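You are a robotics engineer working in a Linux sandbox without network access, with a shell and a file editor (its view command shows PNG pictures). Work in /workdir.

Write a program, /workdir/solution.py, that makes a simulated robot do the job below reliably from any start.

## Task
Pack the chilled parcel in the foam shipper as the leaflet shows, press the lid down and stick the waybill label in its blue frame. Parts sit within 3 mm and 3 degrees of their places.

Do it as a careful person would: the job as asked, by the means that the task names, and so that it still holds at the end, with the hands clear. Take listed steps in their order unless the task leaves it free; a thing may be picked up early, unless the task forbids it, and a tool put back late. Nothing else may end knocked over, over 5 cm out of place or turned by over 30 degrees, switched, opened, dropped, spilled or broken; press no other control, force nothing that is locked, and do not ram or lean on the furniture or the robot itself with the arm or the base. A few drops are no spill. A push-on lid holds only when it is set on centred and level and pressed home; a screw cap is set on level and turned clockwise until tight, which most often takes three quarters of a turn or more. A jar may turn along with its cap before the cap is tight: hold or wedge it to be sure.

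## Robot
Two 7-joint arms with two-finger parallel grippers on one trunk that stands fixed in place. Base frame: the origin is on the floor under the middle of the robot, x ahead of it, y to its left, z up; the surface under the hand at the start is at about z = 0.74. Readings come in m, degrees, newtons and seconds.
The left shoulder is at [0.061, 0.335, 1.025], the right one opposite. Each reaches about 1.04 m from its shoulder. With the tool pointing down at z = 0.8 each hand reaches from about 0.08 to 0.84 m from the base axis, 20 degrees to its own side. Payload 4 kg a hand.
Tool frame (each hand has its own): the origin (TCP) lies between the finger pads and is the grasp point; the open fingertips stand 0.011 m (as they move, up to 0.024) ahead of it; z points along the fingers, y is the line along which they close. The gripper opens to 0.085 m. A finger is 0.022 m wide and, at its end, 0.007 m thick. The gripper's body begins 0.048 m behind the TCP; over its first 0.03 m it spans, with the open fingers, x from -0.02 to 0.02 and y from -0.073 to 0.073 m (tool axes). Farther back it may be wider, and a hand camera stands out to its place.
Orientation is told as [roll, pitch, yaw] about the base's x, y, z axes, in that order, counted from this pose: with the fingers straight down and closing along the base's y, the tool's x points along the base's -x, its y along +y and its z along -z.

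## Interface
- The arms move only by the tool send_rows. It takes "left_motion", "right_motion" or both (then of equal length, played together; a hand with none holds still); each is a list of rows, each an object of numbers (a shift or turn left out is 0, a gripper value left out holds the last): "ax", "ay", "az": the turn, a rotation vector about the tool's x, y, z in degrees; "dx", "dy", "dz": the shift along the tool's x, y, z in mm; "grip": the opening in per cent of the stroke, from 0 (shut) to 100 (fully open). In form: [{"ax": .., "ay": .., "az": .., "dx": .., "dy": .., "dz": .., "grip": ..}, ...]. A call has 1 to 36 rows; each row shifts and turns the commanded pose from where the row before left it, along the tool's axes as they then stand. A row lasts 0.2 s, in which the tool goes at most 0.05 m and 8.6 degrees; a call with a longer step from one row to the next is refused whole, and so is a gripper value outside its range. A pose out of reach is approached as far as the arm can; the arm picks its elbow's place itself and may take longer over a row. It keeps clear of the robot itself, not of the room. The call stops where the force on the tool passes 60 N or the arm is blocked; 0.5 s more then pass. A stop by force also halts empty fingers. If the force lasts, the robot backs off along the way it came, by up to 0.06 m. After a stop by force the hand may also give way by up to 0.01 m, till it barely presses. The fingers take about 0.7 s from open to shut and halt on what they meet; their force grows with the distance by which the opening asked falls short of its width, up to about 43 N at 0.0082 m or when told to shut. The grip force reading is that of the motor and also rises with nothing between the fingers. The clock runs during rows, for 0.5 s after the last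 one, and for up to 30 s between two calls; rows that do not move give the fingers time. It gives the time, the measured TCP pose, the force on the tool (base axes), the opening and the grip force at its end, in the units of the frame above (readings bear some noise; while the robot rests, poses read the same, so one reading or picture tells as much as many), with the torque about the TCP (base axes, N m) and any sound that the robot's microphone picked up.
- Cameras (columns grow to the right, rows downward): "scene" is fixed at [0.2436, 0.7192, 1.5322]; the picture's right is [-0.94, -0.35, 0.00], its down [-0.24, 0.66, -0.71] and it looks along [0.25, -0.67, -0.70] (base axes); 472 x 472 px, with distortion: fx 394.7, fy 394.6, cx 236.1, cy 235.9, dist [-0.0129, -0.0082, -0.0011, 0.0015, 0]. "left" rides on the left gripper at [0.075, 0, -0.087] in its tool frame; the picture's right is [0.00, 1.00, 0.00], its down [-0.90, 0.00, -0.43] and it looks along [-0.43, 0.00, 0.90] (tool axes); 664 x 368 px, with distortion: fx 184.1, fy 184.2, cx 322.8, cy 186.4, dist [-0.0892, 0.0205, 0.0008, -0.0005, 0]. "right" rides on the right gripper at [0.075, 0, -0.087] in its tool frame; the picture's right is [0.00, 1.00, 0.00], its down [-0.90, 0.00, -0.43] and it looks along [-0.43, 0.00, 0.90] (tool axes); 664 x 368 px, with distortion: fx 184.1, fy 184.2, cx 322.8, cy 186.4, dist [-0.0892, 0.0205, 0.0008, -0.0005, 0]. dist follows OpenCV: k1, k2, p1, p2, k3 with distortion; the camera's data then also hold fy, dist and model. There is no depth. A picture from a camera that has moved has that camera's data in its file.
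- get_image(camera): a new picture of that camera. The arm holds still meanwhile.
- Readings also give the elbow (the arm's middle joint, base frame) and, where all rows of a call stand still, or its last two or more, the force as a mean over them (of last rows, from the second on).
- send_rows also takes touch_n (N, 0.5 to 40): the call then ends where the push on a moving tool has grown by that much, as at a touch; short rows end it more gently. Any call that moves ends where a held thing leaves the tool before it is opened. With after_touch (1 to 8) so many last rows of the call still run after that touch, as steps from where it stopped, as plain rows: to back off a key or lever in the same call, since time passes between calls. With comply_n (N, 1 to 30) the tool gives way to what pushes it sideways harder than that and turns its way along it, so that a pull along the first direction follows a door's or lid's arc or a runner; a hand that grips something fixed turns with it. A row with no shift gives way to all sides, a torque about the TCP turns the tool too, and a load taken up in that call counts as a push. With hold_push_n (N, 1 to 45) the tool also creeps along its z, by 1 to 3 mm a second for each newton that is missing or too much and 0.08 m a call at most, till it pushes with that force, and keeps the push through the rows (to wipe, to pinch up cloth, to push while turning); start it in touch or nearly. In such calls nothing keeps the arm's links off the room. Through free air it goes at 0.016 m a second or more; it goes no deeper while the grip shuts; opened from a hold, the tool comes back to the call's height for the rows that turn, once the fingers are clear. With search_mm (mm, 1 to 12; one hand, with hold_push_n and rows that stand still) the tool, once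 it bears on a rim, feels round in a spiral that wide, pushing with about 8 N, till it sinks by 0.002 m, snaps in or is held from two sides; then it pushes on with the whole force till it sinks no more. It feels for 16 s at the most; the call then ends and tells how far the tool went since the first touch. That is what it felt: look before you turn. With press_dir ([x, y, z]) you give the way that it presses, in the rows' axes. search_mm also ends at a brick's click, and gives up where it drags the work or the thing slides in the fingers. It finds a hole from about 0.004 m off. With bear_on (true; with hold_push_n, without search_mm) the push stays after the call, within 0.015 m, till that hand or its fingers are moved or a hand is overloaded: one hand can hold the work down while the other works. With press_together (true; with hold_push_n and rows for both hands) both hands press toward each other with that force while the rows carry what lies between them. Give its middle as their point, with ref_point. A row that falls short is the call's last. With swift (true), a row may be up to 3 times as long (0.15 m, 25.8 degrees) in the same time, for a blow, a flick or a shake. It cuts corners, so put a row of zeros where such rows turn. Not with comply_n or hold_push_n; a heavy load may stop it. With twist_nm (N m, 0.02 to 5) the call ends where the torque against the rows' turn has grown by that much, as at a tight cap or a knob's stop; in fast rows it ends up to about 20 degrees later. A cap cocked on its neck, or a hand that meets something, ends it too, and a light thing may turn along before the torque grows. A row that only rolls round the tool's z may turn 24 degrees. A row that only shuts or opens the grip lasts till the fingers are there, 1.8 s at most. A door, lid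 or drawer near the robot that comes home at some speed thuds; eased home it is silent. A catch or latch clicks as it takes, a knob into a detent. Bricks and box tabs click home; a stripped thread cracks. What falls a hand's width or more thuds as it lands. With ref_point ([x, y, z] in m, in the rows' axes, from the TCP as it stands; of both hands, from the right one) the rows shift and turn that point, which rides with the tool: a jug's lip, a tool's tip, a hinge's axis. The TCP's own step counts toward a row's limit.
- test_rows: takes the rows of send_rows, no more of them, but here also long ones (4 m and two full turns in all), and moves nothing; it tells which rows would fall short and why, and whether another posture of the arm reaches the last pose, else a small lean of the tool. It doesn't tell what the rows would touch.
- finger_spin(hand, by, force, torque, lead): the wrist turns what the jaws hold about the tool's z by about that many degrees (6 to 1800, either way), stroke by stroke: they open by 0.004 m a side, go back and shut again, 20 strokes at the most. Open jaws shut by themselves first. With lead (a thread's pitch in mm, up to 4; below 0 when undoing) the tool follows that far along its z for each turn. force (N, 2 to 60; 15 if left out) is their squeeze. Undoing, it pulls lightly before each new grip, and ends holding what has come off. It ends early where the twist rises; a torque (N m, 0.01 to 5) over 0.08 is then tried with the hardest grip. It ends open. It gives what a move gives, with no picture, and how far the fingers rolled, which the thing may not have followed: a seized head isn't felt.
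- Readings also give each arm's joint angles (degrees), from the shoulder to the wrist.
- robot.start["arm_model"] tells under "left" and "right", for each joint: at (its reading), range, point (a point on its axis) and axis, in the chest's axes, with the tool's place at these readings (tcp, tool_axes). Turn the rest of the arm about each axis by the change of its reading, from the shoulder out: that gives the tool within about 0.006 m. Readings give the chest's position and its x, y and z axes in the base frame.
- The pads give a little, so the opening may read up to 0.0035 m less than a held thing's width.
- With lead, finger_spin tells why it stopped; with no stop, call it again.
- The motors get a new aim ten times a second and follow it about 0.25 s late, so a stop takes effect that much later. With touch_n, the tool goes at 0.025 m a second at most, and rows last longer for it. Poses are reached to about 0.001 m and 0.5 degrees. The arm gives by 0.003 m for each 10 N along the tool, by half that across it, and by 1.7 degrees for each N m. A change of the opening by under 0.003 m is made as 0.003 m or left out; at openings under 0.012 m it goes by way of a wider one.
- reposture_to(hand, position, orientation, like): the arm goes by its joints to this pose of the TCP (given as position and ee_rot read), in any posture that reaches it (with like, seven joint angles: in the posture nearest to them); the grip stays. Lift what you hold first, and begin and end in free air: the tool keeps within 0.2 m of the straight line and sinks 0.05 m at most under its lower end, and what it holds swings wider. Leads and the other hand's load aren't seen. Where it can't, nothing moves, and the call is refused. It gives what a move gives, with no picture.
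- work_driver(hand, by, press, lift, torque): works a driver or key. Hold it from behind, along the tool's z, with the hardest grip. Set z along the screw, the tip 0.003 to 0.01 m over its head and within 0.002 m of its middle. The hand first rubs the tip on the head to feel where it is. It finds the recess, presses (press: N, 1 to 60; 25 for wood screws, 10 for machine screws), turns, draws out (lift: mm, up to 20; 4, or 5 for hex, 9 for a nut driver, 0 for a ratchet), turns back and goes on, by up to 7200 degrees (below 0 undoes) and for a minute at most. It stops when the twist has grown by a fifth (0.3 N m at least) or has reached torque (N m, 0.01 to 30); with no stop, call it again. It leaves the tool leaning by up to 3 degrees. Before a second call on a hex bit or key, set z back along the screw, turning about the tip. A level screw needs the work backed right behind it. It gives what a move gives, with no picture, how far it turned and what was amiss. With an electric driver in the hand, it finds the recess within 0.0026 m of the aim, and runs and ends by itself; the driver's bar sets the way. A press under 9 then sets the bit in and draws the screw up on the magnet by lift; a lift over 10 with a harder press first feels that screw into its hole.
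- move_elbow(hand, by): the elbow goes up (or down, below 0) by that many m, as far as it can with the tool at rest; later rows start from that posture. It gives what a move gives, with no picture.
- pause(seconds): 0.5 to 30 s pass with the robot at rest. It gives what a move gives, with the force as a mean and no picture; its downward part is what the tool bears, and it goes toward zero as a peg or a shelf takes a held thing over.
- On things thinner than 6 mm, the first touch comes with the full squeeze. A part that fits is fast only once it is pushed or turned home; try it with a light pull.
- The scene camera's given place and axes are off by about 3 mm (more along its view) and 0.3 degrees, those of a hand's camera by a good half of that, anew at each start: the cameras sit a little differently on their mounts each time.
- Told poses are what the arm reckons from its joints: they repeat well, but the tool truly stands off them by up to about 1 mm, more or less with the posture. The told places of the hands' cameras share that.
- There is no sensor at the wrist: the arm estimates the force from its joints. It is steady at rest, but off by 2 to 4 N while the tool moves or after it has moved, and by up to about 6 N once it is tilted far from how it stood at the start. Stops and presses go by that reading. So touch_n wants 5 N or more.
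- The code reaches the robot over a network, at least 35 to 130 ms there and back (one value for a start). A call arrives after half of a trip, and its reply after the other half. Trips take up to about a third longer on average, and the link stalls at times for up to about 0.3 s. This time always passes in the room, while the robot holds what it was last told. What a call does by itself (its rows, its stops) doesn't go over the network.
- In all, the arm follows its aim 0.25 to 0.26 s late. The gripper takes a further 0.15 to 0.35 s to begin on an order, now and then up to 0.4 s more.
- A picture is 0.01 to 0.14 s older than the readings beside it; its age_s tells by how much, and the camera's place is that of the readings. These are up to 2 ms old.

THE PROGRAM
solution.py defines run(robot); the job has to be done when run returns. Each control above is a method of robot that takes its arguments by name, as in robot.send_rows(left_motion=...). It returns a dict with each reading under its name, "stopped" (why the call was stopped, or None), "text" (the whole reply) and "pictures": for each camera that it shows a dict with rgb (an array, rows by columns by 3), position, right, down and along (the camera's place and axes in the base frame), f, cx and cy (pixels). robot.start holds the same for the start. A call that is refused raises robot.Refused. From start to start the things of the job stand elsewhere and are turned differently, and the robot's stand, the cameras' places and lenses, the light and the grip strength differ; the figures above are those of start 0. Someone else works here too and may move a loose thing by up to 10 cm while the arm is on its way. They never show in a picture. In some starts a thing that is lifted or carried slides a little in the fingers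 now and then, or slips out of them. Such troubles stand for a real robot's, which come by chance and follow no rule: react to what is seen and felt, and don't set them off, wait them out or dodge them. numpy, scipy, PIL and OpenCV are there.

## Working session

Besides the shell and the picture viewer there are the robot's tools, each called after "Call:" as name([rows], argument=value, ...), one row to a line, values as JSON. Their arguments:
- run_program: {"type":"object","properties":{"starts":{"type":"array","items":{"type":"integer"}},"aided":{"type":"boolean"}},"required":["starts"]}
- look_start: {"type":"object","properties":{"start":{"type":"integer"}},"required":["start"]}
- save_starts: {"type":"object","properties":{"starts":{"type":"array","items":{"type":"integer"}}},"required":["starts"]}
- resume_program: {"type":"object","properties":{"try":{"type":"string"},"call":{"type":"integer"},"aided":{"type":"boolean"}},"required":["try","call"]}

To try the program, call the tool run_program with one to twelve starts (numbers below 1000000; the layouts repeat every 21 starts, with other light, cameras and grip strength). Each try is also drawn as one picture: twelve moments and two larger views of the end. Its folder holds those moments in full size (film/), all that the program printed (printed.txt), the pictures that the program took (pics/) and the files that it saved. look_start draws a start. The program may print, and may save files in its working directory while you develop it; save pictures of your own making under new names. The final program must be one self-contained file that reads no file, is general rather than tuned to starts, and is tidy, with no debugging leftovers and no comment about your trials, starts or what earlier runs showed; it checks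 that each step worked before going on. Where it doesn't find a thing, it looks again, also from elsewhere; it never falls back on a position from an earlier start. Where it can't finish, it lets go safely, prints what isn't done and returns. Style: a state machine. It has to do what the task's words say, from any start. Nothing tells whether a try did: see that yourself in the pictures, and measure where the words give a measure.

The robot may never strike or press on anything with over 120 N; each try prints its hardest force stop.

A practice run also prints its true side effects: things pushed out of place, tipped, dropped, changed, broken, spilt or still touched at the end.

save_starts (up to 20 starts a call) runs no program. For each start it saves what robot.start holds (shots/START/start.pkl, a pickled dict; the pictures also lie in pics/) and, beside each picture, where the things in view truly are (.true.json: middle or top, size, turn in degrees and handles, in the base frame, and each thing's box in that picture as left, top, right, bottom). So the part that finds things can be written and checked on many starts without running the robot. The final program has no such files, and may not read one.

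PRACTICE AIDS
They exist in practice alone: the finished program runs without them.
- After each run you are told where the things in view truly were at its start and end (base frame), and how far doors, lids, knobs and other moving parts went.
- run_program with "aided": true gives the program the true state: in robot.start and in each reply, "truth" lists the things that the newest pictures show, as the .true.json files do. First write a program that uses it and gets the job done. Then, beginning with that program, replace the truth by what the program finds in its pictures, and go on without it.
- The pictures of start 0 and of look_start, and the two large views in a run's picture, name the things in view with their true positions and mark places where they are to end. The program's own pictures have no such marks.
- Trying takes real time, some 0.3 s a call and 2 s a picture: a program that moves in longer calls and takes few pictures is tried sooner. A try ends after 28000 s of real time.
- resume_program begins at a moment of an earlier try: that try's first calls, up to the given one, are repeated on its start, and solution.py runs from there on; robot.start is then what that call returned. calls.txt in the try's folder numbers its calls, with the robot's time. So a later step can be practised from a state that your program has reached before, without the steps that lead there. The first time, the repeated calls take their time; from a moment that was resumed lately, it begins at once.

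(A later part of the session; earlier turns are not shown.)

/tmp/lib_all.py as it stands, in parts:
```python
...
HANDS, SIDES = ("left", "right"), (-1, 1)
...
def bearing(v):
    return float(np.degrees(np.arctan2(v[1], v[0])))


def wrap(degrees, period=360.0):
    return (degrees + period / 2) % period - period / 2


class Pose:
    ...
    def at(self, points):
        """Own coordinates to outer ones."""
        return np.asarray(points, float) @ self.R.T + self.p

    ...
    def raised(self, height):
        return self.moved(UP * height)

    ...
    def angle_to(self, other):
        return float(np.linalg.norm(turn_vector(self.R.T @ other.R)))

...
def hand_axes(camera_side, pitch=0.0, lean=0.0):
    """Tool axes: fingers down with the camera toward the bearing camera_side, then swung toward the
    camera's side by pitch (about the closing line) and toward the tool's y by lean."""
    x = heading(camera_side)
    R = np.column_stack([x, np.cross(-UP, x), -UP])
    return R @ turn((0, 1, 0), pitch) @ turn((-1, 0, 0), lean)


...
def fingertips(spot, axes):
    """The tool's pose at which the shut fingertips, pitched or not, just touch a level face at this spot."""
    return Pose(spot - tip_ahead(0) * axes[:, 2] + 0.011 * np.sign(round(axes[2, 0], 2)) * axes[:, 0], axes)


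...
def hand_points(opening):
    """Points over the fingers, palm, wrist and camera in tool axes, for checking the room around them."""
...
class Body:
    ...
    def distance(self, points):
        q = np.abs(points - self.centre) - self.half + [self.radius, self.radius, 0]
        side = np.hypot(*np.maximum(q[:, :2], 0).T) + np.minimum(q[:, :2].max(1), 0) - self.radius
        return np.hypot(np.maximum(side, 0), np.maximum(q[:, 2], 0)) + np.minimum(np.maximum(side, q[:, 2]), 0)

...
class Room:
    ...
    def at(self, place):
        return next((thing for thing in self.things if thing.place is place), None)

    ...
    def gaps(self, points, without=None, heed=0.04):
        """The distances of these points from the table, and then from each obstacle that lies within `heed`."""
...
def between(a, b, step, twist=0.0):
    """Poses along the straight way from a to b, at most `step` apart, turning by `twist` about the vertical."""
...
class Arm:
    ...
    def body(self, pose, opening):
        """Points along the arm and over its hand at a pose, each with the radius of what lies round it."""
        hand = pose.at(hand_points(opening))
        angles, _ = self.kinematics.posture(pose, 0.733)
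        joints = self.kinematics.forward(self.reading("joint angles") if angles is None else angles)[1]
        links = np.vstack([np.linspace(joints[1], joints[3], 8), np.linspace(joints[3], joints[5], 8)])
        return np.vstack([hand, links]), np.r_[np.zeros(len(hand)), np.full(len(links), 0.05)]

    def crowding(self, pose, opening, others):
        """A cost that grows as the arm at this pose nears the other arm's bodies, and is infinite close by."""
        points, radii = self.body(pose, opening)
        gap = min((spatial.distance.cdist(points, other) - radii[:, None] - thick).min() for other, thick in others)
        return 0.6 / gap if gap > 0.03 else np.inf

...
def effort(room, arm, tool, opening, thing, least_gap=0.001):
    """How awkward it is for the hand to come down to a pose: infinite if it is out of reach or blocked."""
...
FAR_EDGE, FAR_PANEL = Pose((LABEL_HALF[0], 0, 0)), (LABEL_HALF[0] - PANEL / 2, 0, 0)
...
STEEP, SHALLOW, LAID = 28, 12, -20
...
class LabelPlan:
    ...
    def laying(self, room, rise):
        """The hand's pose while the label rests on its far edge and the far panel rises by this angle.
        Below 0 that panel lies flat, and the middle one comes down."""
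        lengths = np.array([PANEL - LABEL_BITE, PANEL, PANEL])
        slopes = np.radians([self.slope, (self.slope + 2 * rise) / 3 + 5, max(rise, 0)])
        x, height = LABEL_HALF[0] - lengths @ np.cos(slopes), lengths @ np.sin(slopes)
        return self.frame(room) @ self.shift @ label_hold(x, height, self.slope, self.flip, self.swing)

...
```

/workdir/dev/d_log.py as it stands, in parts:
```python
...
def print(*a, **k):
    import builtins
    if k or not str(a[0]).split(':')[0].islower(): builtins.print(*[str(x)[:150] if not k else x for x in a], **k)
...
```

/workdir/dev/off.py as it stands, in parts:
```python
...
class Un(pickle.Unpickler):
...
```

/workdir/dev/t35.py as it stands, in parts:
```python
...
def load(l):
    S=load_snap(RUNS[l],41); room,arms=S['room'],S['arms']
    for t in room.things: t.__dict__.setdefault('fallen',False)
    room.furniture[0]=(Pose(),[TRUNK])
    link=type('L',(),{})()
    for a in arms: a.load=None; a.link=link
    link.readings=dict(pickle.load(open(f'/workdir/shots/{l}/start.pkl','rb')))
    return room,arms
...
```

View /workdir/v/z1.png

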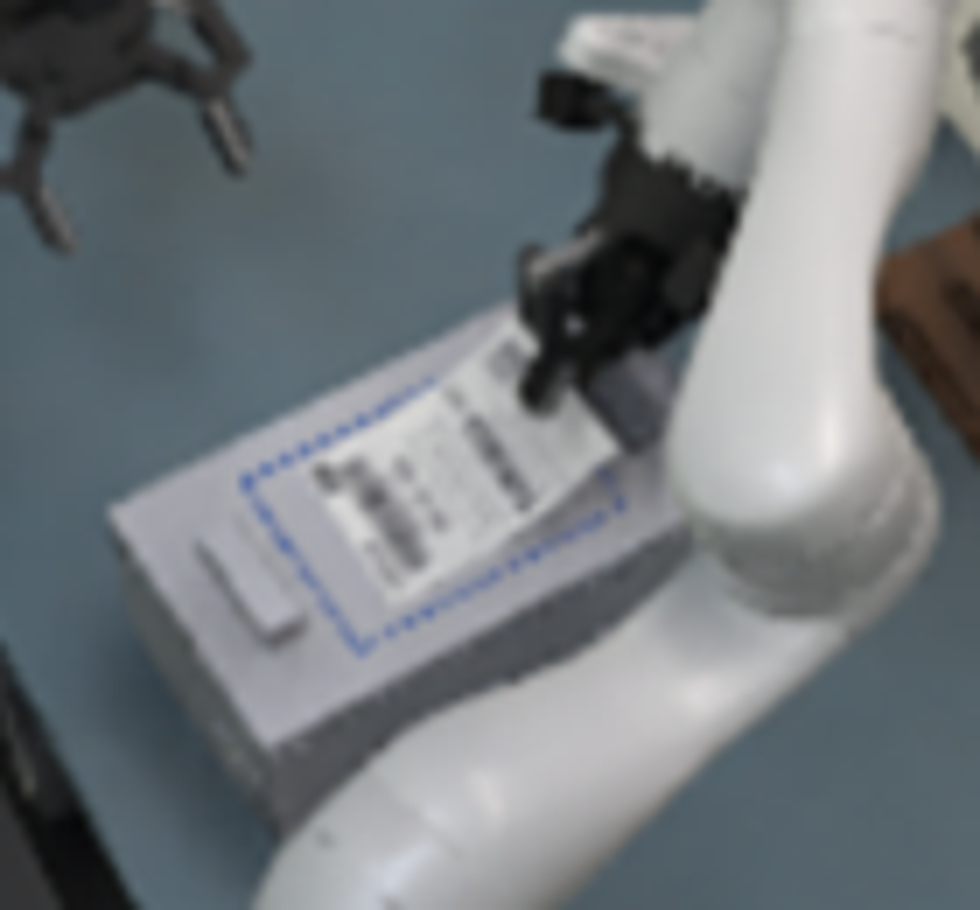

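View /workdir/v/z2.png

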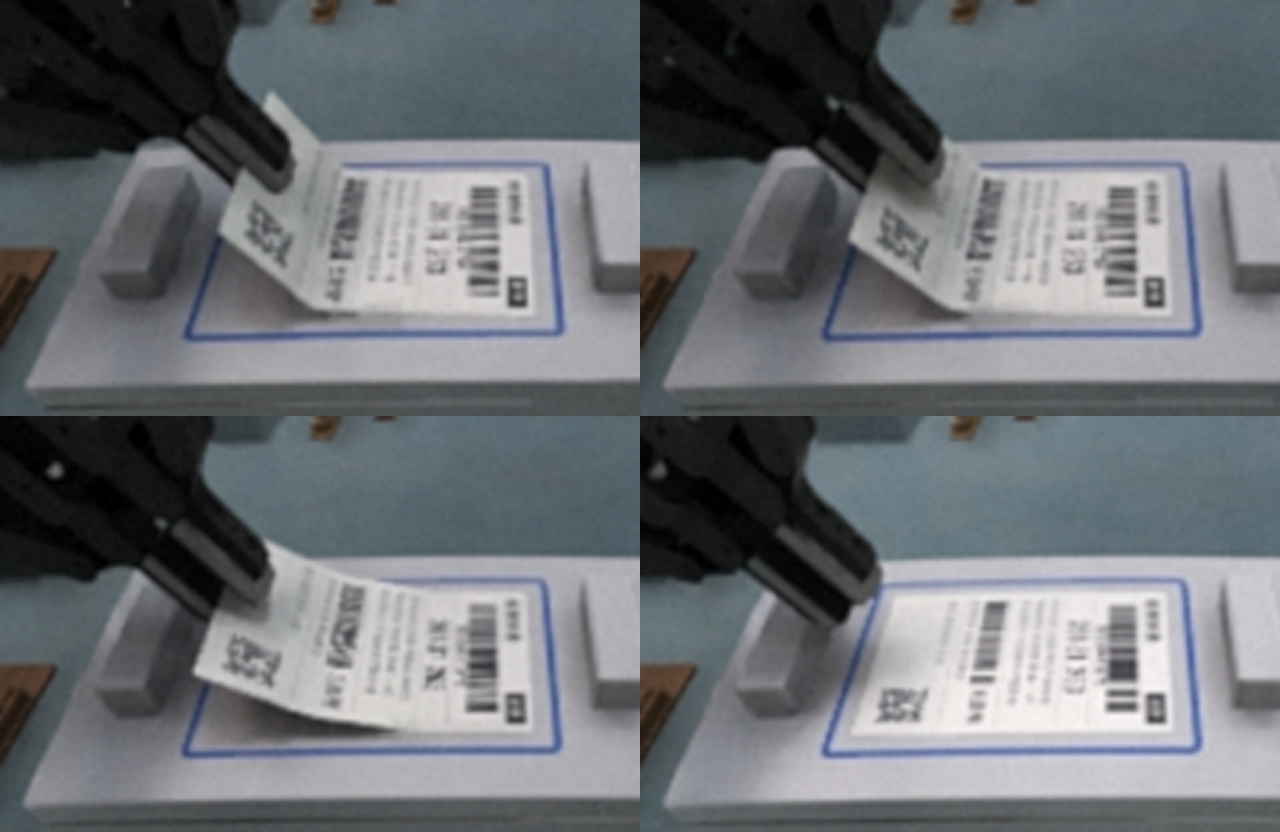

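```bash
cd /workdir && cat src/p60_plan.py && cat src/p45_room.py
```

```text
# ---------------------------------------------------------------- grasps and places

class Place:
    """Where a part belongs, in the shipper's axes; it passes the rim shifted by `bias`.
    A place that isn't `packed` is a spot elsewhere, in the base's axes."""

    def __init__(self, kind, pose, bias=(0, 0, 0), packed=True):
        self.kind, self.pose, self.bias, self.packed = kind, pose, np.array(bias, float), packed


PACKING = ([Place(LONG_DIVIDER, Pose.flat(0, 0, FLOOR, 0))]
           + [Place(SHORT_DIVIDER, Pose.flat(0.030 * a, 0, FLOOR, 90)) for a in SIDES]
           + [Place(HONEY, Pose.flat(0, 0.0302 * b, FLOOR, 0)) for b in SIDES]
           + [Place(CHILLI, Pose.flat(0.0602 * a, 0.0302 * b, FLOOR, 0)) for a in SIDES for b in SIDES]
           + [Place(BRICK, Pose.flat(0.1075 * a, 0.030 * b, FLOOR, 90), (-0.002 * a, -0.0005 * b, 0))
              for a in SIDES for b in SIDES]
           + [Place(LID, Pose.flat(0, 0, LEDGE, 0))])
LID_PLACE = PACKING[-1]
LABEL_PLACE = Place(LABEL, Pose.flat(0, 0, LEDGE + LID_TOP, 0))


class Grasp:
    """A way to hold a thing across its `width`: `tool` is the hand's pose in the thing's axes, once the fingers have
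    `tipped` it square to the pads. They come over it by `depth` at their `opening`, and let go to `release`."""

    def __init__(self, tool, width, opening, release, depth, cost, tipped):
        self.tool, self.width, self.opening, self.release = tool, width, opening, release
        self.depth, self.cost, self.tipped = depth, cost, tipped

    def on(self, thing):
        """The hand's pose as it takes the thing."""
        return thing.pose @ self.tipped @ self.tool


def top_grasp(kind, width, opening, release, low, side, pitch, x=0.0, lean=0.0, cost=0.0, pivot=0.0):
    """The pads meet the thing at `x` along it and reach from the height `low` up to its top; `side` and `pitch`
    turn the hand in the thing's axes; the fingers may tip the thing by `lean` about the height `pivot`."""
    axes, swing, depth = hand_axes(side, pitch), np.radians(pitch), kind.height - low
    back = depth / 2 * np.cos(swing)
    contact = np.array([x, 0, low + back * np.cos(swing) + 0.011 * abs(np.sin(swing))])
    cost += abs(pitch) / 12 + (pitch / 30) ** 2 + (pitch < 0) + abs(lean) / 3
    return Grasp(Pose(contact - (tip_ahead(width) - back) * axes[:, 2], axes), width, opening, release, depth, cost,
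                 Pose(pivot * UP, turn((1, 0, 0), lean)) @ Pose(-pivot * UP))


def divider_grasps(kind, offsets):
    return [top_grasp(kind, 0.003, 0.020, 0.014, low, side, pitch, x, lean, cost)
            for low, cost in ((0.014, 0), (0.022, 8)) for side in (0, 180) for x in offsets
            for pitch in (0, 12, 24, 33, 42, -12, -24) for lean in (0, 3, -3, 6, -6, 9, -9)]


def bottle_grasps(kind):
    return [top_grasp(kind, 0.035, 0.055, 0.047, 0.059, side, pitch) for side in range(0, 360, 30)
            for pitch in (0, 12, 24, 36, -15, -30)]


PITCHES = (0, 10, 20, 30, 40, -10, -20, -30)
GRASPS = {
    LONG_DIVIDER: divider_grasps(LONG_DIVIDER, (0.0,)),
    SHORT_DIVIDER: divider_grasps(SHORT_DIVIDER, (-0.030, -0.021, 0.021, 0.030)),
    CHILLI: bottle_grasps(CHILLI),
    HONEY: bottle_grasps(HONEY),
    BRICK: [top_grasp(BRICK, 0.019, opening, 0.026, 0.0495, side, pitch, x, cost=cost)
            for side in (0, 180) for pitch in PITCHES
            for opening, x, cost in ((0.036, 0, 0), (0.031, -0.015, 6), (0.031, 0.015, 6))],
    LID: [top_grasp(LID, 0.041, FULL_OPENING, FULL_OPENING, LID_TOP + 0.001, side, pitch, x) for side in (0, 180)
          for x in (-HANDLE_AT, HANDLE_AT) for pitch in PITCHES],
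}
# Grasps that only serve to set a thing down nearer by.
SPARE_GRASPS = {
    BRICK: [top_grasp(BRICK, 0.055, 0.075, 0.07, 0.04, side, pitch) for side in (90, 270) for pitch in PITCHES]
    + [top_grasp(BRICK, 0.019, 0.036, 0.03, 0.0495, side, pitch, x, lean, pivot=0.059)
       for side in (0, 180) for pitch in (0, 20, 35) for x in (0, -0.015, 0.015) for lean in (-20, 20)],
}


class Plan:
    """One part's move: the arm and grasp that take it, and its place, turned by `spin`.
    A plan with a `sequel` ends where the other hand takes the part over. The hold on a fallen divider is `unsure`."""

    def __init__(self, arm, thing, grasp, place, spin, cost):
        self.arm, self.thing, self.grasp, self.place, self.spin, self.cost = arm, thing, grasp, place, spin, cost
        self.in_hand, self.release, self.tries, self.searches = grasp.tool.inv(), grasp.release, 0, 0
        self.sequel, self.unsure = None, thing.fallen and thing.kind in DIVIDERS

    def pick(self):
        return self.grasp.on(self.thing)

    def before(self, room_to_spare):
        """The hand's pose before it comes over the thing."""
        pick = self.pick()
        return pick.moved((-pick.R[:, 2] if self.thing.fallen else UP) * (self.grasp.depth + room_to_spare))

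    def note_hold(self, tool):
        """Notes where the thing sits in fingers that have shut on it at this pose: they square it to the pads."""
        self.in_hand.p[[0, 2]] = tool.local(self.thing.pose.p)[[0, 2]]

    def note_slide(self, view, shape):
        """Notes how the thing sits in the fingers if this view shows that it has slid."""
        tool = self.arm.pose
        held, (x, y, _) = tool @ self.in_hand, tool.R.T
        free = freedoms(("shift", x, 0.002), ("shift", y, 0.001), ("shift", UP, 0.008), ("turn", y, 6))
        free[-1, :3] = np.cross(free[-1, 3:], held.p - tool.p)
        for ways in (free,) if self.unsure else (free[:-1], free):
            fit = max((Fit(shape, held.raised(-sunk), [view], ways, reaches=(6, 4, 2, 2))
                       for sunk in (0, 0.008, 0.016, 0.024, -0.008)), key=lambda fit: round(fit.share, 1))
            if fit.good(0.55 if self.unsure else 0.7):
                if self.unsure or fit.pose.angle_to(held) > 3:
                    self.in_hand = tool.inv() @ fit.pose.moved(y * (y @ (held.p - fit.pose.p)))
                elif abs(fit.pose.p[2] - held.p[2]) > 0.0025:
                    self.in_hand = tool.inv() @ held.at_height(fit.pose.p[2])
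                return

    def turn_back(self, room):
        """Makes the spot from which the thing was taken its place; or, if it had fallen, a free one nearby.
        Gives the hand's pose there."""
        spots = (spot for spot in (free_spots(room, self.thing) if self.thing.fallen else ())
                 if np.isfinite(effort(room, self.arm, spot @ self.in_hand.inv(), self.release, self.thing)))
        self.place, self.spin, self.sequel = Place(self.thing.kind, next(spots, self.thing.pose), packed=False), 0, None
        return self.put(room)

    def held_kind(self):
        return SQUEEZED_LID if self.thing.kind is LID and self.arm.width < 0.06 else self.thing.kind

    def is_held(self):
        if self.thing.kind is LID:
            return 0.03 < self.arm.width < 0.075
        return max(-0.005, -0.5 * self.grasp.width) < self.arm.width - self.grasp.width < 0.003

    def check_hold(self):
        if not self.is_held():
            raise Setback(f"the {self.thing.kind.name} has slipped out")

    def outline(self):
        """Points round the held thing, in tool axes."""
        return self.in_hand.at(self.held_kind().corners)

    def target(self, room):
        frame = room.one(SHIPPER).pose if self.place.packed else Pose()
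        return frame @ self.place.pose @ Pose.flat(0, 0, 0, self.spin)

    def put(self, room):
        return self.target(room) @ self.in_hand.inv()


def effort(room, arm, tool, opening, thing, least_gap=0.001):
    """How awkward it is for the hand to come down to a pose: infinite if it is out of reach or blocked."""
    cost = arm.kinematics.posture(tool, 0.727)[1] + (min(0, arm.kinematics.outward * tool.p[1] + 0.08) / 0.08) ** 2
    if np.isfinite(cost):
        cost += arm.kinematics.posture(tool.raised(0.04), 0.733)[1]
    if np.isfinite(cost):
        gaps = room.gaps(tool.at(hand_points(opening)), thing, heed=0.015)
        cost += np.inf if gaps.min() < least_gap else 4 * ((1 - np.minimum(gaps, 0.015) / 0.015) ** 2).sum()
    return cost


def pick_effort(room, arm, thing, grasp):
    """The effort of taking a thing in a grasp, which grows with each try of the like.
    To take a fallen one, the fingers may brush its surroundings."""
    tool = grasp.on(thing)
    return 10 * thing.tries(tool) + effort(room, arm, tool, grasp.opening, thing, -0.001 if thing.fallen else 0.001)


def best_put(room, arm, thing, grasp, target, place):
    """The plan that sets a thing in this grasp down at the target pose with the least effort."""
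    cost, spin = min((effort(room, arm, target @ Pose.flat(0, 0, 0, spin) @ grasp.tool, grasp.release, thing), spin)
                     for spin in range(0, 360, thing.kind.period or 30))
    return Plan(arm, thing, grasp, place, spin, grasp.cost + cost)


def best_plan(room, arms, thing, grasps, target, place):
    """The easiest way to take a thing to the target pose, or None."""
    best, least = None, np.inf
    for arm, grasp in itertools.product(arms, sorted(grasps, key=lambda grasp: grasp.cost)):
        cost = 1.5 * arms.index(arm)
        if cost + grasp.cost < least:
            cost += pick_effort(room, arm, thing, grasp)
        if cost + grasp.cost < least:
            plan = best_put(room, arm, thing, grasp, target, place)
            if cost + plan.cost < least:
                best, least = plan, cost + plan.cost
    return best


def free_spots(room, thing):
    """Poses on the table at which a thing would stand free, the nearest first."""
    spots = [Pose.flat(x, y, TABLE, yaw) for x in np.arange(0.34, 0.7, 0.04) for y in np.arange(-0.44, 0.45, 0.04)
             for yaw in (0, 45, 90, 135)[:4 if thing.kind.period else 1]]
    return (spot for spot in sorted(spots, key=lambda spot: apart(spot, thing.pose))
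            if room.gaps(spot.at(thing.kind.corners), thing)[1:].min() > 0.035)


def staging_plan(room, arms, thing, target):
    """A way to set a thing down on a free spot from which it can be packed, or None."""
    kind = thing.kind
    for spot in itertools.islice(free_spots(room, thing), 40):
        place = Place(kind, spot, packed=False)
        plan = best_plan(room, arms, thing, GRASPS[kind] + SPARE_GRASPS.get(kind, []), spot, place)
        if plan and best_plan(room, arms, Thing(kind, spot), GRASPS[kind], target, place):
            return plan
    return None


def viewpoint(room, arm, spot, offset, side):
    """The hand's pose at which its camera, about at this offset from a spot, sees it clear of the fingers."""
    eye = spot + offset
    for _ in range(2):
        axes = hand_axes(side, 8 + np.degrees(np.arctan2((spot - eye) @ heading(side), (eye - spot)[2])))
        pose = arm.within_reach(arm.aloft(Pose(eye - axes @ CAMERA_AT, axes), room))
        eye = pose.at(CAMERA_AT)
    return pose


def easiest_views(room, arms, spot, again):
    """The arm, and three poses of it, from which its camera sees a spot best; from other sides if it looks `again`."""
    eyes = 0.24 * np.array([(-0.3, -0.55, 1), (0.35, 0, 1), (-0.3, 0.55, 1)]) * ((-0.8, 0.7, 0.9) if again else 1)
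    options = []
    for arm, side in itertools.product(arms, range(0, 360, 30)):
        offsets = eyes @ turn(UP, side).T
        poses = [viewpoint(room, arm, spot, offset, side) for offset in offsets]
        cost = sum(effort(room, arm, pose, FULL_OPENING, None) / 3 + 30 * np.linalg.norm(pose.at(CAMERA_AT) - eye)
                   for pose, eye in zip(poses, spot + offsets))
        options.append((cost + 2 * arms.index(arm) + arm.aim.angle_to(poses[0]) / 60, arm, poses))
    _, arm, poses = min(options, key=first)
    return arm, poses[::-1] if apart(arm.aim, poses[-1]) < apart(arm.aim, poses[0]) else poses


def easiest_press(room, arms, spots):
    """The arm, and its poses, that press best on these spots of the lid."""
    best, least = (None, None), np.inf
    for pitch, arm, side in itertools.product((0, 10, 20, 32), arms, range(0, 360, 30)):
        pads = [fingertips(spot, hand_axes(room.one(LID).pose.yaw + side, pitch)) for spot in spots]
        cost = pitch / 2 + arms.index(arm) + arm.aim.angle_to(pads[0]) / 90 + (side % 90 > 0)
        if cost < least:
            cost += np.mean([effort(room, arm, pad.raised(0.02), 0.0, None) for pad in pads])
        if cost < least:
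            best, least = (arm, pads), cost
    return best


# ---------------------------------------------------------------- the room

class Thing:
    """A thing of the job where it was last seen; `place` is its place in the shipper once it is packed.
    It is `fallen` if it doesn't stand on the table or in the rack."""

    def __init__(self, kind, pose, fallen=False):
        self.kind, self.pose, self.place, self.fallen, self.tried = kind, pose, None, fallen, []

    def corners(self):
        return self.pose.at(self.kind.corners)

    def middle(self):
        return self.pose.at(UP * self.kind.height / 2)

    def note_try(self, tool):
        self.tried.append((self.middle(), tool))

    def tries(self, tool):
        """How often a hand has already come for the thing like this, while it lay where it lies."""
        fingers = np.outer((0, -0.03), UP)
        return sum(np.linalg.norm(tool.at(fingers) - other.at(fingers)) < 0.018 for middle, other in self.tried
                   if np.linalg.norm(middle - self.middle()) < 0.008)

    def likeliest(self, pose):
        """Of the poses in which the thing looks the same, the one that is turned least from its last."""
        spin = pose.yaw - self.pose.yaw
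        return pose @ Pose.flat(0, 0, 0, wrap(spin, self.kind.period) - spin) if self.kind.period else pose


# The leaflet, in the axes of its face.
LEAFLET = Body((0.214, 0.155), -0.1, 0.002)
LEAFLET_EDGES = rectangle("light", (0.212, 0.155), 0.0, pitch=0.008, trim=0.006)
# The furniture, in the axes of the divider rack, whose y faces the robot. The leaflets lean at about LEAFLET_FACE.
LEAFLET_FACE = Pose((0, -0.058, 0), turn((1, 0, 0), -60)) @ Pose((0, -0.155, 0))
NEXT_LEAFLET_AT = -0.755
NEXT_STATIONS = [Body((0.205, 0.1125), 0, 0.092, (-0.655, 0.1425)), Body((0.2, 0.3), 0, 0.07, (0.79, 0.1))]
BACK_WALL = Body((1.0, 0.1), 0, 1.0, (0, -0.35))
TRUNK = Body((0.13, 0.42), 0, 1.15)
DISPENSER = Body((0.060, 0.059), -LABEL_LEVEL, 0, (0.019, 0))


class Room:
    """What stands on the table."""

    def __init__(self):
        self.things, self.dispenser = [], None
        self.furniture = [(Pose(), [TRUNK])]

    def furnish(self, rack, leaflet):
        """Notes the rack, the leaflet and the furniture round them."""
        self.things.append(Thing(RACK, rack))
        self.furniture += [(leaflet, [LEAFLET]), (rack @ Pose((NEXT_LEAFLET_AT, 0, 0)) @ LEAFLET_FACE, [LEAFLET]),
                           (rack, NEXT_STATIONS + [BACK_WALL])]

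    def all(self, kind):
        return [thing for thing in self.things if thing.kind is kind]

    def one(self, kind):
        return next(iter(self.all(kind)), None)

    def loose(self, kind):
        return [thing for thing in self.all(kind) if not thing.place]

    def at(self, place):
        return next((thing for thing in self.things if thing.place is place), None)

    def in_shipper(self, pose):
        return bool((np.abs(self.one(SHIPPER).pose.local(pose.p)[:2]) < SHIPPER_HALF).all())

    def move(self, thing, pose):
        """Notes a thing's new pose. What is packed goes along with the shipper."""
        pose = thing.likeliest(pose)
        if thing.kind is SHIPPER:
            for packed in self.things:
                if packed.place:
                    packed.pose = pose @ thing.pose.inv() @ packed.pose
        thing.pose = pose

    def obstacles(self, without=None):
        found = self.furniture + [(t.pose, t.kind.bodies) for t in self.things if t is not without]
        return found + [(self.dispenser, [DISPENSER])] if self.dispenser else found

    def gaps(self, points, without=None, heed=0.04):
        """The distances of these points from the table, and then from each obstacle that lies within `heed`."""
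        gaps = [points[:, 2].min() - TABLE, heed]
        for pose, bodies in self.obstacles(without):
            local = pose.local(points)
            low, high = local.min(0) - heed, local.max(0) + heed
            gaps += [body.distance(local).min() for body in bodies
                     if (body.centre + body.half > low).all() and (body.centre - body.half < high).all()]
        return np.array(gaps)

    def ground(self, spot):
        """The height at which fingertips come to rest at this spot: on the table, or on the rack's base."""
        point = self.one(RACK).pose.local(np.r_[spot[:2], TABLE][None])
        return TABLE + RACK_TOP * (RACK.bodies[0].distance(point)[0] < 0.007)

    def hides(self, points, eye, without):
        """Tells for each point whether a thing stands between it and the eye."""
        return np.any([body.hides(thing.pose.local(points), thing.pose.local(eye))
                       for thing in self.things if thing is not without for body in thing.kind.bodies], 0)

    def highest(self, without=None):
        return max([TABLE + 0.095] + [thing.corners()[:, 2].max() for thing in self.things if thing is not without])
```

```bash
cd /workdir && cat src/p10_geom.py | sed -n 1,92p; cat dev/off.py; cat dev/t52.py; ls runs/*/snap/*stick_label* | wc -l; ls runs/*/snap/*stick_label* | tail -70 | tr '\n' ' '
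```

```text
# ---------------------------------------------------------------- geometry

def unit(v):
    v = np.asarray(v, float)
    return v / np.linalg.norm(v, axis=-1, keepdims=True)


def turn(axis, degrees):
    """Rotation matrix of a turn about an axis."""
    return Rotation.from_rotvec(unit(axis) * degrees, degrees=True).as_matrix()


def turn_vector(R):
    """Rotation vector of a matrix, in degrees."""
    return Rotation.from_matrix(R).as_rotvec(degrees=True)


def heading(degrees):
    return np.array([np.cos(np.radians(degrees)), np.sin(np.radians(degrees)), 0.0])


def bearing(v):
    return float(np.degrees(np.arctan2(v[1], v[0])))


def wrap(degrees, period=360.0):
    return (degrees + period / 2) % period - period / 2


class Pose:
    """A rigid frame: its origin p and its axes, the columns of R."""

    def __init__(self, p=(0, 0, 0), R=None):
        self.p = np.array(p, float)
        self.R = np.eye(3) if R is None else np.array(R, float)

    @staticmethod
    def flat(x, y, z, yaw):
        return Pose((x, y, z), turn(UP, yaw))

    def __matmul__(self, other):
        return Pose(self.p + self.R @ other.p, self.R @ other.R)

    def inv(self):
        return Pose(-self.R.T @ self.p, self.R.T)

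    def at(self, points):
        """Own coordinates to outer ones."""
        return np.asarray(points, float) @ self.R.T + self.p

    def local(self, points):
        """Outer coordinates to own ones."""
        return (np.asarray(points, float) - self.p) @ self.R

    def moved(self, shift):
        return Pose(self.p + shift, self.R)

    def raised(self, height):
        return self.moved(UP * height)

    def at_height(self, z):
        return self.raised(z - self.p[2])

    def nudged(self, step):
        """Shifted by step[:3] and turned by step[3:] (radians) about its origin, in outer axes."""
        return Pose(self.p + step[:3], Rotation.from_rotvec(step[3:6]).as_matrix() @ self.R)

    def angle_to(self, other):
        return float(np.linalg.norm(turn_vector(self.R.T @ other.R)))

    @property
    def yaw(self):
        return bearing(self.R[:, 0])

    @property
    def tilt(self):
        return float(np.degrees(np.arccos(np.clip(self.R[2, 2], -1, 1))))


def apart(a, b):
    """The level distance between two poses."""
    return float(np.hypot(*(a.p - b.p)[:2]))


def hand_axes(camera_side, pitch=0.0, lean=0.0):
    """Tool axes: fingers down with the camera toward the bearing camera_side, then swung toward the
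    camera's side by pitch (about the closing line) and toward the tool's y by lean."""
    x = heading(camera_side)
    R = np.column_stack([x, np.cross(-UP, x), -UP])
    return R @ turn((0, 1, 0), pitch) @ turn((-1, 0, 0), lean)
import glob,pickle,time,sys,os,json
_src=''.join(open(f).read() for f in sorted(glob.glob('/workdir/src/p*.py')))
open('/tmp/lib_all.py','w').write(_src)
sys.path.insert(0,'/tmp')
from lib_all import *
np.set_printoptions(precision=4,suppress=True,linewidth=160)
DOWN=np.diag([-1.0,1.0,-1.0])
def tool(rd,h): return Pose(rd[h+'_position'],Rotation.from_euler('xyz',rd[h+'_ee_rot'],degrees=True).as_matrix()@DOWN)
def mkview(l,mount=None,gain=1.0):
    v=View(l[2],mount,gain)
    if l[1]!='scene': v.hide_fingers(tool(l[3],l[1]),l[3][l[1]+'_gripper_width'])
    return v
def gain_of(ls):
    c=np.vstack([mkview(l).table_colours() for l in ls])
    return TABLE_COLOUR/np.median(c,0)
def tpose(t):
    yaw=t['yaw']+(90 if t['name'] in('ice brick','waybill label') else 0)
    return Pose.flat(t['centre'][0],t['centre'][1],t['foot_top_z'][0],yaw)
def start_truth(s):
    out=[]
    for c in ('scene','left','right'):
        for t in json.load(open(f'/workdir/shots/{s%21}/pics/000_{c}.true.json'))['things']:
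            if not any(o['name']==t['name'] and o['centre']==t['centre'] for o in out): out.append(t)
    return out
def overlay(v,items,sc=2):
    im=cv2.resize(np.clip(v.rgb,0,255).astype(np.uint8)[...,::-1].copy(),None,fx=sc,fy=sc,interpolation=cv2.INTER_CUBIC)
    m=cv2.resize(v.clear,None,fx=sc,fy=sc,interpolation=cv2.INTER_NEAREST)<0.5
    im[m]=(im[m]*0.7+np.array([0,60,0])).astype(np.uint8)
    for shape,pose in items:
        for e in shape(pose.local(v.camera.p)):
            if len(e.points):
                for u in v.project(pose.at(e.points)):
                    cv2.circle(im,(int((u[0]+.5)*sc),int((u[1]+.5)*sc)),1,(255,0,255),-1)
    return im
KINDS={'foam shipper':SHIPPER,'foam lid':LID,'waybill label':LABEL,'chilli sauce bottle':CHILLI,'honey bottle':HONEY,'ice brick':BRICK}
def load_pics(run):
    run=sorted(glob.glob('/workdir/runs/'+run+'*'))[0] if not run.startswith('/') else run
    out={}
    with open(run+'/pics.pkl','rb') as f:
        while True:
            try: l=pickle.load(f); out[l[5]]=l
            except EOFError: break
    return out
class Un(pickle.Unpickler):
    def persistent_load(s,p): return [k for k in (SHIPPER,LID,LABEL,RACK,CHILLI,HONEY,BRICK,LONG_DIVIDER,SHORT_DIVIDER) if k.name==p[1]][0] if p[0]=='kind' else PACKING[p[1]] if p[0]=='place' else LABEL_PLACE if p[0]=='labelplace' else None
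    def find_class(s,m,n): return globals()[n] if n in globals() and isinstance(globals()[n],type) else super().find_class(m,n)
def load_snap(run,n=10**9):
    run=sorted(glob.glob('/workdir/runs/'+run+'*'))[0] if not run.startswith('/') else run
    fs=[f for f in sorted(glob.glob(run+'/snap/*.pkl'))]
    if not fs: return {'arms':[]}
    f=([f for f in fs if int(os.path.basename(f)[:4])<=n] or fs[:1])[-1]
    return Un(open(f,'rb')).load()
def runview(run,n,P=None):
    P=P or load_pics(run); l=P[n]; S=load_snap(run,n)
    a=[a for a in S['arms'] if a.hand==l[1]]
    return (mkview(l,a[0].mount,a[0].gain) if a else mkview(l)),l,S
from t50 import *
import lib_all
base=load_snap('072_start76',100)
for run in sys.argv[1:]:
    try:
        views,gains=survey(run); calib(views)
    except Exception as e: print(run,'failed'); continue
    rack=find_rack(views); t0=time.time(); leaf=find_leaflet(rack,views); dt=time.time()-t0
    f=Fit(lambda e:[LEAFLET_EDGES],leaf,views,reaches=(2,))
    foot=rack.local(leaf.at((0,0.155,0)))
    room=Room(); room.furnish(rack,leaf); arms=base['arms']
    s=int(run.split('start')[1])
    K=dict(KINDS); K.update({'long divider':LONG_DIVIDER,'short divider':SHORT_DIVIDER})
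    try: T=start_truth(s)
    except Exception: T=[]
    for t in T:
        if t['name'] in K: room.things.append(Thing(K[t['name']],tpose(t)))
    out=''
    if T:
        room.dispenser=room.one(LABEL).pose if room.one(LABEL) else None
        for place in PACKING[:-1]:
            sh=room.one(SHIPPER).pose; target=sh@place.pose
            loose=sorted(room.loose(place.kind),key=lambda th:apart(th.pose,sh))
            if not loose: out+=' (unseen)'; continue
            p=next(filter(None,(best_plan(room,arms,th,GRASPS[th.kind],target,place) for th in loose)),None); st=''
            if not p: p=next(filter(None,(staging_plan(room,arms,th,target) for th in loose)),None); st='STAGE '
            if not p: out+=' NONE:'+place.kind.name; continue
            gap=LEAFLET.distance(leaf.local(p.pick().at(hand_points(p.grasp.opening)))).min()
            if gap<0.03 or st: out+=' | %s%s gap %.0f pitch %d x %.0f cost %.0f'%(st,place.kind.name[:5],1000*gap,round(np.degrees(np.arcsin(p.grasp.tool.R[2,0]))),1000*p.grasp.tool.p[0],p.cost)
            p.thing.pose,p.thing.place=target,place
    print(run,(1000*foot).round(1),'yaw %.1f share %.2f %.1fs'%(leaf.yaw-rack.yaw,f.share,dt),out,flush=True)
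70
runs/034_start27/snap/0558_stick_label.pkl runs/044_start33/snap/0331_stick_label.pkl runs/045_start43/snap/0338_stick_label.pkl runs/045_start45/snap/0327_stick_label.pkl runs/045_start47/snap/0325_stick_label.pkl runs/045_start48/snap/0322_stick_label.pkl runs/045_start49/snap/0325_stick_label.pkl runs/045_start50/snap/0350_stick_label.pkl runs/045_start51/snap/0324_stick_label.pkl runs/045_start53/snap/0323_stick_label.pkl runs/047_start53/snap/0323_stick_label.pkl runs/048_start53/snap/0323_stick_label.pkl runs/049_start43/snap/0340_stick_label.pkl runs/050_start51/snap/0324_stick_label.pkl runs/051_start43/snap/0338_stick_label.pkl runs/052_start43/snap/0338_stick_label.pkl runs/053_start43/snap/0338_stick_label.pkl runs/054_start53/snap/0323_stick_label.pkl runs/055_start51/snap/0324_stick_label.pkl runs/056_start53/snap/0323_stick_label.pkl runs/057_start51/snap/0324_stick_label.pkl runs/058_start43/snap/0338_stick_label.pkl runs/059_start53/snap/0323_stick_label.pkl runs/069_start54/snap/0325_stick_label.pkl runs/069_start56/snap/0324_stick_label.pkl runs/069_start57/snap/0342_stick_label.pkl runs/069_start59/snap/0338_stick_label.pkl runs/069_start60/snap/0337_stick_label.pkl runs/069_start61/snap/0339_stick_label.pkl runs/069_start64/snap/0332_stick_label.pkl runs/069_start65/snap/0322_stick_label.pkl runs/069_start66/snap/0337_stick_label.pkl runs/070_start12/snap/0329_stick_label.pkl runs/070_start55/snap/0374_stick_label.pkl runs/070_start58/snap/0366_stick_label.pkl runs/070_start61/snap/0437_stick_label.pkl runs/070_start63/snap/0419_stick_label.pkl runs/070_start67/snap/0326_stick_label.pkl runs/070_start68/snap/0328_stick_label.pkl runs/070_start69/snap/0321_stick_label.pkl runs/070_start70/snap/0351_stick_label.pkl runs/070_start71/snap/0375_stick_label.pkl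 runs/070_start72/snap/0333_stick_label.pkl runs/070_start73/snap/0351_stick_label.pkl runs/072_start74/snap/0326_stick_label.pkl runs/072_start75/snap/0348_stick_label.pkl runs/072_start76/snap/0355_stick_label.pkl runs/072_start77/snap/0327_stick_label.pkl runs/072_start78/snap/0339_stick_label.pkl runs/072_start79/snap/0352_stick_label.pkl runs/072_start80/snap/0323_stick_label.pkl runs/072_start81/snap/0335_stick_label.pkl runs/072_start82/snap/0330_stick_label.pkl runs/072_start84/snap/0411_stick_label.pkl runs/072_start85/snap/0337_stick_label.pkl runs/080_start87/snap/0372_stick_label.pkl runs/080_start88/snap/0414_stick_label.pkl runs/080_start89/snap/0403_stick_label.pkl runs/080_start90/snap/0369_stick_label.pkl runs/080_start91/snap/0509_stick_label.pkl runs/080_start92/snap/0393_stick_label.pkl runs/080_start93/snap/0441_stick_label.pkl runs/080_start94/snap/0554_stick_label.pkl runs/080_start95/snap/0434_stick_label.pkl runs/080_start96/snap/0459_stick_label.pkl runs/082_start63/snap/0424_stick_label.pkl runs/082_start72/snap/0343_stick_label.pkl runs/082_start73/snap/0376_stick_label.pkl runs/082_start76/snap/0349_stick_label.pkl runs/082_start97/snap/0386_stick_label.pkl 
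```

```bash
cd /workdir && cat src/p20_kin.py | sed -n 1,79p; cat > dev/t56.py <<'E'
from off import *
import lib_all
class L: pass
def prep(f):
    S=Un(open(f,'rb')).load()
    run=f.split('/')[3]; n=int(os.path.basename(f)[:4])
    return S,run,n
def gap_to(arm,pose,opening,others):
    points,radii=arm.body(pose,opening)
    return min((spatial.distance.cdist(points,o)-radii[:,None]-t).min() for o,t in others)
fs=sorted(glob.glob('/workdir/runs/0[78]*/snap/*stick_label*'))+sorted(glob.glob('/workdir/runs/069*/snap/*stick_label*'))
for f in fs:
    S,run,n=prep(f)
    room,plan,arms=S['room'],S['plan'],S['arms']
    lk=L(); lk.readings={h+'_joint angles':np.zeros(7) for h in HANDS}
    for a in arms: a.link=lk
    w=[a for a in arms if a is not plan.arm][0]
    frame=plan.frame(room); laid=plan.laying(room,LAID)
    bodies=[plan.arm.body(laid,plan.release)]
    opts=[]; t0=time.time()
    for side,pitch in itertools.product(range(60,301,15),(0,10,20,32,42)):
        pad=fingertips(frame.at(FAR_PANEL),hand_axes(frame.yaw+side,pitch))
        c=pitch/4+w.aim.angle_to(pad)/10+effort(room,w,pad.raised(0.005),0.0,plan.thing)
        if np.isfinite(c): opts.append((c+w.crowding(pad,0.0,bodies),side,pitch,pad))
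    opts=[o for o in sorted(opts,key=first) if np.isfinite(o[0])]
    ws=wrap(bearing(w.aim.R[:,0])-frame.yaw)%360; wp=np.degrees(np.arcsin(w.aim.R[2,0]))
    msg='%s L%d %s slope %d flip %d swing %d | post side %.0f pitch %.0f | n %d'%(run,int(run.split('start')[1])%21,plan.arm.hand,plan.slope,plan.flip,plan.swing,ws,wp,len(opts))
    if opts:
        c,side,pitch,pad=opts[0]
        path=between(w.aim,pad.raised(0.03),0.02)
        g=min(gap_to(w,p,0.085 if i<2 else 0.04,bodies) for i,p in enumerate(path)); rg=min(room.gaps(p.at(hand_points(0.085)),plan.thing).min() for p in path)
        msg+=' best side %d pitch %d cost %.0f gap %.0f pathgap %.0f roomgap %.0f'%(side,pitch,c,1000*gap_to(w,pad,0.0,bodies),1000*g,1000*rg)
    print(msg,'%.1fs'%(time.time()-t0),flush=True)
E
cd dev && python3 t56.py
```

```text
# ---------------------------------------------------------------- arm kinematics

def spin_z(a):
    c, s, o = np.cos(a), np.sin(a), np.zeros_like(a)
    return np.stack([c, -s, o, s, c, o, o, o, o + 1], -1).reshape(a.shape + (3, 3))


def spin_y(a):
    c, s, o = np.cos(a), np.sin(a), np.zeros_like(a)
    return np.stack([c, o, s, o, o + 1, o, -s, o, c], -1).reshape(a.shape + (3, 3))


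class Kinematics:
    """A shoulder-elbow-wrist model of one arm, taken from the arm model that the robot tells."""

    SWIVELS = np.radians(np.arange(-80.0, 81.0, 8.0))

    def __init__(self, model, chest):
        self.model, self.chest = model, chest
        self.limits = np.array(model["range"], float)
        tool, points, axes = self.forward(np.zeros(7))
        self.shoulder = np.array([points[0][0], points[0][1], points[1][2]])
        self.upper = points[3][2] - points[1][2]
        self.fore = points[5][2] - points[3][2]
        self.hand = tool.p[2] - points[5][2]
        self.signs = np.sign(axes[:, 1] + axes[:, 2])
        self.flange = tool.R
        self.outward = np.sign(self.shoulder[1])

    def forward(self, q):
        """The tool's pose, and each joint's point and axis, at these joint angles."""
        m, link, points, axes = self.model, self.chest, [], []
        for point, axis, zero, angle in zip(m["point"], m["axis"], m["at"], q):
            points.append(link.at(point))
            axes.append(link.R @ unit(axis))
            R = turn(axis, angle - zero)
            link = link @ Pose(np.array(point) - R @ point, R)
        return link @ Pose(m["tcp"], np.array(m["tool_axes"]).T), np.array(points), np.array(axes)

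    def wrist(self, pose):
        """Where the wrist is for a tool pose, counted from the shoulder."""
        return pose.p - self.hand * pose.R[:, 2] - self.shoulder

    def nearest(self, height):
        """The least level distance of the wrist at this height at which the upper arm still leans forward."""
        elbow = self.upper * heading(82)
        return elbow[0] + np.sqrt(max(self.fore ** 2 - (elbow[1] - height) ** 2, 0))

    def posture(self, pose, longest=0.722):
        """The easiest joint angles for a pose and their cost, or (None, inf) if it is out of reach."""
        wrist = self.wrist(pose)
        d = np.linalg.norm(wrist)
        if not 0.275 < d < longest:
            return None, np.inf
        n = wrist / d
        top = unit(UP - n * n[2])
        side = np.cross(top, n) * self.outward
        along = (d * d + self.upper ** 2 - self.fore ** 2) / (2 * d)
        swivel = self.SWIVELS[:, None]
        elbow = n * along + np.sqrt(self.upper ** 2 - along ** 2) * (top * np.cos(swivel) + side * np.sin(swivel))
        a1, a2 = np.arctan2(elbow[:, 1], elbow[:, 0]), np.arccos(elbow[:, 2] / self.upper)
        R = spin_z(a1) @ spin_y(a2)
        fore = np.einsum("nji,nj->ni", R, (wrist - elbow) / self.fore)
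        a3, a4 = np.arctan2(fore[:, 1], fore[:, 0]), np.arccos(np.clip(fore[:, 2], -1, 1))
        W = (R @ spin_z(a3) @ spin_y(a4)).transpose(0, 2, 1) @ pose.R @ self.flange.T
        a5, a6 = np.arctan2(W[:, 1, 2], W[:, 0, 2]), np.arccos(np.clip(W[:, 2, 2], -1, 1))
        a7 = np.arctan2(W[:, 2, 1], -W[:, 2, 0])
        both = [(a1, a2, a3, a4, a5, a6, a7), (a1, a2, a3, a4, a5 + np.pi, -a6, a7 + np.pi)]
        q = wrap(np.degrees(np.vstack([np.stack(a, 1) for a in both]))) * self.signs
        room = np.minimum(q - self.limits[:, 0], self.limits[:, 1] - q)
        cost = (np.tile((np.degrees(self.SWIVELS) - 12) / 40, 2) ** 2 + (q[:, 4] / 100) ** 4 + (q[:, 6] / 140) ** 4
                + (np.clip(20 - np.abs(q[:, 5]), 0, None) / 20) ** 2
                + (np.clip(20 - room, 0, None) ** 2).sum(1) / 150 + (max(d - 0.68, 0) / 0.03) ** 2
                + (max(self.nearest(wrist[2]) - np.hypot(*wrist[:2]), 0) / 0.01) ** 2)
        cost[room.min(1) < 5] = np.inf
        best = int(np.argmin(cost))
        return (q[best], float(cost[best])) if np.isfinite(cost[best]) else (None, np.inf)
070_start12 L12 right slope 44 flip 1 swing 0 | post side 255 pitch 43 | n 46 best side 270 pitch 0 cost 21 gap 41 pathgap 40 roomgap 24 0.2s
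070_start55 L13 right slope 44 flip -1 swing 0 | post side 180 pitch 35 | n 59 best side 180 pitch 32 cost 20 gap 60 pathgap 60 roomgap 26 0.2s
070_start58 L16 right slope 44 flip -1 swing 0 | post side 180 pitch 35 | n 55 best side 180 pitch 32 cost 20 gap 60 pathgap 59 roomgap 26 0.2s
070_start61 L19 right slope 44 flip -1 swing 0 | post side 180 pitch 35 | n 58 best side 180 pitch 32 cost 20 gap 62 pathgap 61 roomgap 26 0.2s
070_start63 L0 right slope 44 flip -1 swing 0 | post side 180 pitch 35 | n 58 best side 180 pitch 32 cost 20 gap 59 pathgap 58 roomgap 26 0.2s
070_start67 L4 right slope 44 flip -1 swing 0 | post side 180 pitch 35 | n 64 best side 180 pitch 32 cost 20 gap 60 pathgap 59 roomgap 26 0.2s
070_start68 L5 right slope 44 flip -1 swing 0 | post side 180 pitch 35 | n 64 best side 180 pitch 32 cost 20 gap 62 pathgap 61 roomgap 26 0.2s
070_start69 L6 right slope 44 flip -1 swing 0 | post side 180 pitch 35 | n 36 best side 180 pitch 32 cost 21 gap 59 pathgap 58 roomgap 26 0.1s
070_start70 L7 right slope 44 flip -1 swing 0 | post side 180 pitch 35 | n 60 best side 180 pitch 32 cost 20 gap 60 pathgap 59 roomgap 26 0.2s
070_start71 L8 right slope 50 flip -1 swing 0 | post side 105 pitch 25 | n 9 best side 120 pitch 32 cost 25 gap 53 pathgap 41 roomgap 13 0.2s
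070_start72 L9 right slope 56 flip -1 swing 0 | post side 90 pitch 53 | n 9 best side 120 pitch 32 cost 28 gap 46 pathgap 34 roomgap 23 0.2s
070_start73 L10 right slope 56 flip -1 swing 0 | post side 180 pitch 20 | n 14 best side 180 pitch 32 cost 24 gap 50 pathgap 55 roomgap 10 0.2s
072_start74 L11 right slope 44 flip -1 swing 0 | post side 180 pitch 35 | n 60 best side 180 pitch 32 cost 21 gap 59 pathgap 58 roomgap 26 0.2s
072_start75 L12 right slope 44 flip 1 swing 0 | post side 255 pitch 43 | n 46 best side 270 pitch 0 cost 22 gap 39 pathgap 39 roomgap 24 0.2s
072_start76 L13 right slope 44 flip -1 swing 0 | post side 180 pitch 35 | n 57 best side 180 pitch 32 cost 20 gap 60 pathgap 59 roomgap 26 0.2s
072_start77 L14 right slope 44 flip -1 swing 0 | post side 180 pitch 35 | n 66 best side 180 pitch 32 cost 20 gap 61 pathgap 61 roomgap 26 0.2s
072_start78 L15 right slope 44 flip -1 swing 0 | post side 180 pitch 35 | n 64 best side 180 pitch 32 cost 20 gap 63 pathgap 63 roomgap 26 0.2s
072_start79 L16 right slope 44 flip -1 swing 0 | post side 180 pitch 35 | n 54 best side 180 pitch 32 cost 20 gap 59 pathgap 58 roomgap 26 0.2s
072_start80 L17 right slope 44 flip -1 swing 0 | post side 180 pitch 35 | n 64 best side 180 pitch 32 cost 20 gap 62 pathgap 61 roomgap 26 0.2s
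072_start81 L18 right slope 44 flip -1 swing 0 | post side 225 pitch 43 | n 55 best side 240 pitch 0 cost 21 gap 41 pathgap 41 roomgap 24 0.2s
072_start82 L19 right slope 44 flip -1 swing 0 | post side 180 pitch 35 | n 58 best side 180 pitch 32 cost 20 gap 61 pathgap 61 roomgap 26 0.2s
072_start84 L0 right slope 44 flip -1 swing 0 | post side 180 pitch 35 | n 60 best side 180 pitch 32 cost 20 gap 62 pathgap 61 roomgap 25 0.2s
072_start85 L1 right slope 50 flip 1 swing 0 | post side 240 pitch 43 | n 26 best side 225 pitch 32 cost 23 gap 55 pathgap 39 roomgap 24 0.2s
080_start87 L3 right slope 44 flip 1 swing 0 | post side 240 pitch 43 | n 57 best side 240 pitch 0 cost 21 gap 40 pathgap 40 roomgap 25 0.2s
080_start88 L4 right slope 44 flip -1 swing 0 | post side 180 pitch 35 | n 64 best side 180 pitch 32 cost 21 gap 58 pathgap 58 roomgap 26 0.2s
080_start89 L5 right slope 44 flip -1 swing 0 | post side 180 pitch 35 | n 58 best side 180 pitch 32 cost 21 gap 59 pathgap 58 roomgap 26 0.2s
080_start90 L6 right slope 44 flip -1 swing 0 | post side 180 pitch 35 | n 36 best side 180 pitch 32 cost 21 gap 59 pathgap 58 roomgap 26 0.1s
080_start91 L7 right slope 44 flip -1 swing 0 | post side 180 pitch 35 | n 61 best side 180 pitch 32 cost 20 gap 62 pathgap 61 roomgap 26 0.2s
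080_start92 L8 right slope 50 flip -1 swing 0 | post side 105 pitch 25 | n 9 best side 120 pitch 32 cost 25 gap 54 pathgap 43 roomgap 15 0.2s
080_start93 L9 right slope 56 flip -1 swing 0 | post side 90 pitch 53 | n 10 best side 120 pitch 32 cost 27 gap 49 pathgap 37 roomgap 23 0.2s
080_start94 L10 right slope 56 flip -1 swing 0 | post side 180 pitch 20 | n 13 best side 180 pitch 32 cost 24 gap 49 pathgap 54 roomgap 10 0.2s
080_start95 L11 right slope 44 flip -1 swing 0 | post side 180 pitch 35 | n 60 best side 180 pitch 32 cost 20 gap 60 pathgap 59 roomgap 26 0.2s
080_start96 L12 right slope 44 flip 1 swing 0 | post side 255 pitch 43 | n 48 best side 270 pitch 0 cost 20 gap 44 pathgap 44 roomgap 24 0.2s
082_start63 L0 right slope 44 flip -1 swing 0 | post side 180 pitch 35 | n 58 best side 180 pitch 32 cost 21 gap 59 pathgap 58 roomgap 26 0.2s
082_start72 L9 right slope 56 flip -1 swing 0 | post side 90 pitch 53 | n 10 best side 120 pitch 32 cost 27 gap 49 pathgap 38 roomgap 23 0.2s
082_start73 L10 right slope 56 flip -1 swing 0 | post side 180 pitch 20 | n 13 best side 180 pitch 32 cost 24 gap 49 pathgap 54 roomgap 9 0.2s
082_start76 L13 right slope 44 flip -1 swing 0 | post side 180 pitch 35 | n 57 best side 180 pitch 32 cost 20 gap 60 pathgap 60 roomgap 26 0.2s
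082_start97 L13 right slope 44 flip -1 swing 0 | post side 180 pitch 35 | n 57 best side 180 pitch 32 cost 20 gap 60 pathgap 60 roomgap 26 0.2s
069_start54 L12 right slope 44 flip 1 swing 0 | post side 255 pitch 43 | n 46 best side 270 pitch 0 cost 22 gap 39 pathgap 38 roomgap 24 0.2s
069_start56 L14 right slope 44 flip -1 swing 0 | post side 180 pitch 35 | n 64 best side 180 pitch 32 cost 20 gap 60 pathgap 59 roomgap 26 0.2s
069_start57 L15 right slope 44 flip -1 swing 0 | post side 180 pitch 35 | n 64 best side 180 pitch 32 cost 20 gap 61 pathgap 60 roomgap 26 0.2s
069_start59 L17 right slope 44 flip -1 swing 0 | post side 180 pitch 35 | n 64 best side 180 pitch 32 cost 20 gap 60 pathgap 59 roomgap 26 0.2s
069_start60 L18 right slope 44 flip -1 swing 0 | post side 225 pitch 43 | n 54 best side 225 pitch 20 cost 21 gap 51 pathgap 43 roomgap 25 0.2s
069_start61 L19 right slope 44 flip -1 swing 0 | post side 180 pitch 35 | n 58 best side 180 pitch 32 cost 20 gap 62 pathgap 61 roomgap 26 0.2s
069_start64 L1 right slope 50 flip 1 swing 0 | post side 240 pitch 43 | n 41 best side 240 pitch 32 cost 23 gap 53 pathgap 41 roomgap 23 0.2s
069_start65 L2 right slope 44 flip -1 swing 0 | post side 180 pitch 35 | n 66 best side 180 pitch 32 cost 20 gap 63 pathgap 63 roomgap 26 0.2s
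069_start66 L3 right slope 44 flip 1 swing 0 | post side 240 pitch 43 | n 59 best side 240 pitch 0 cost 21 gap 40 pathgap 41 roomgap 25 0.2s
```

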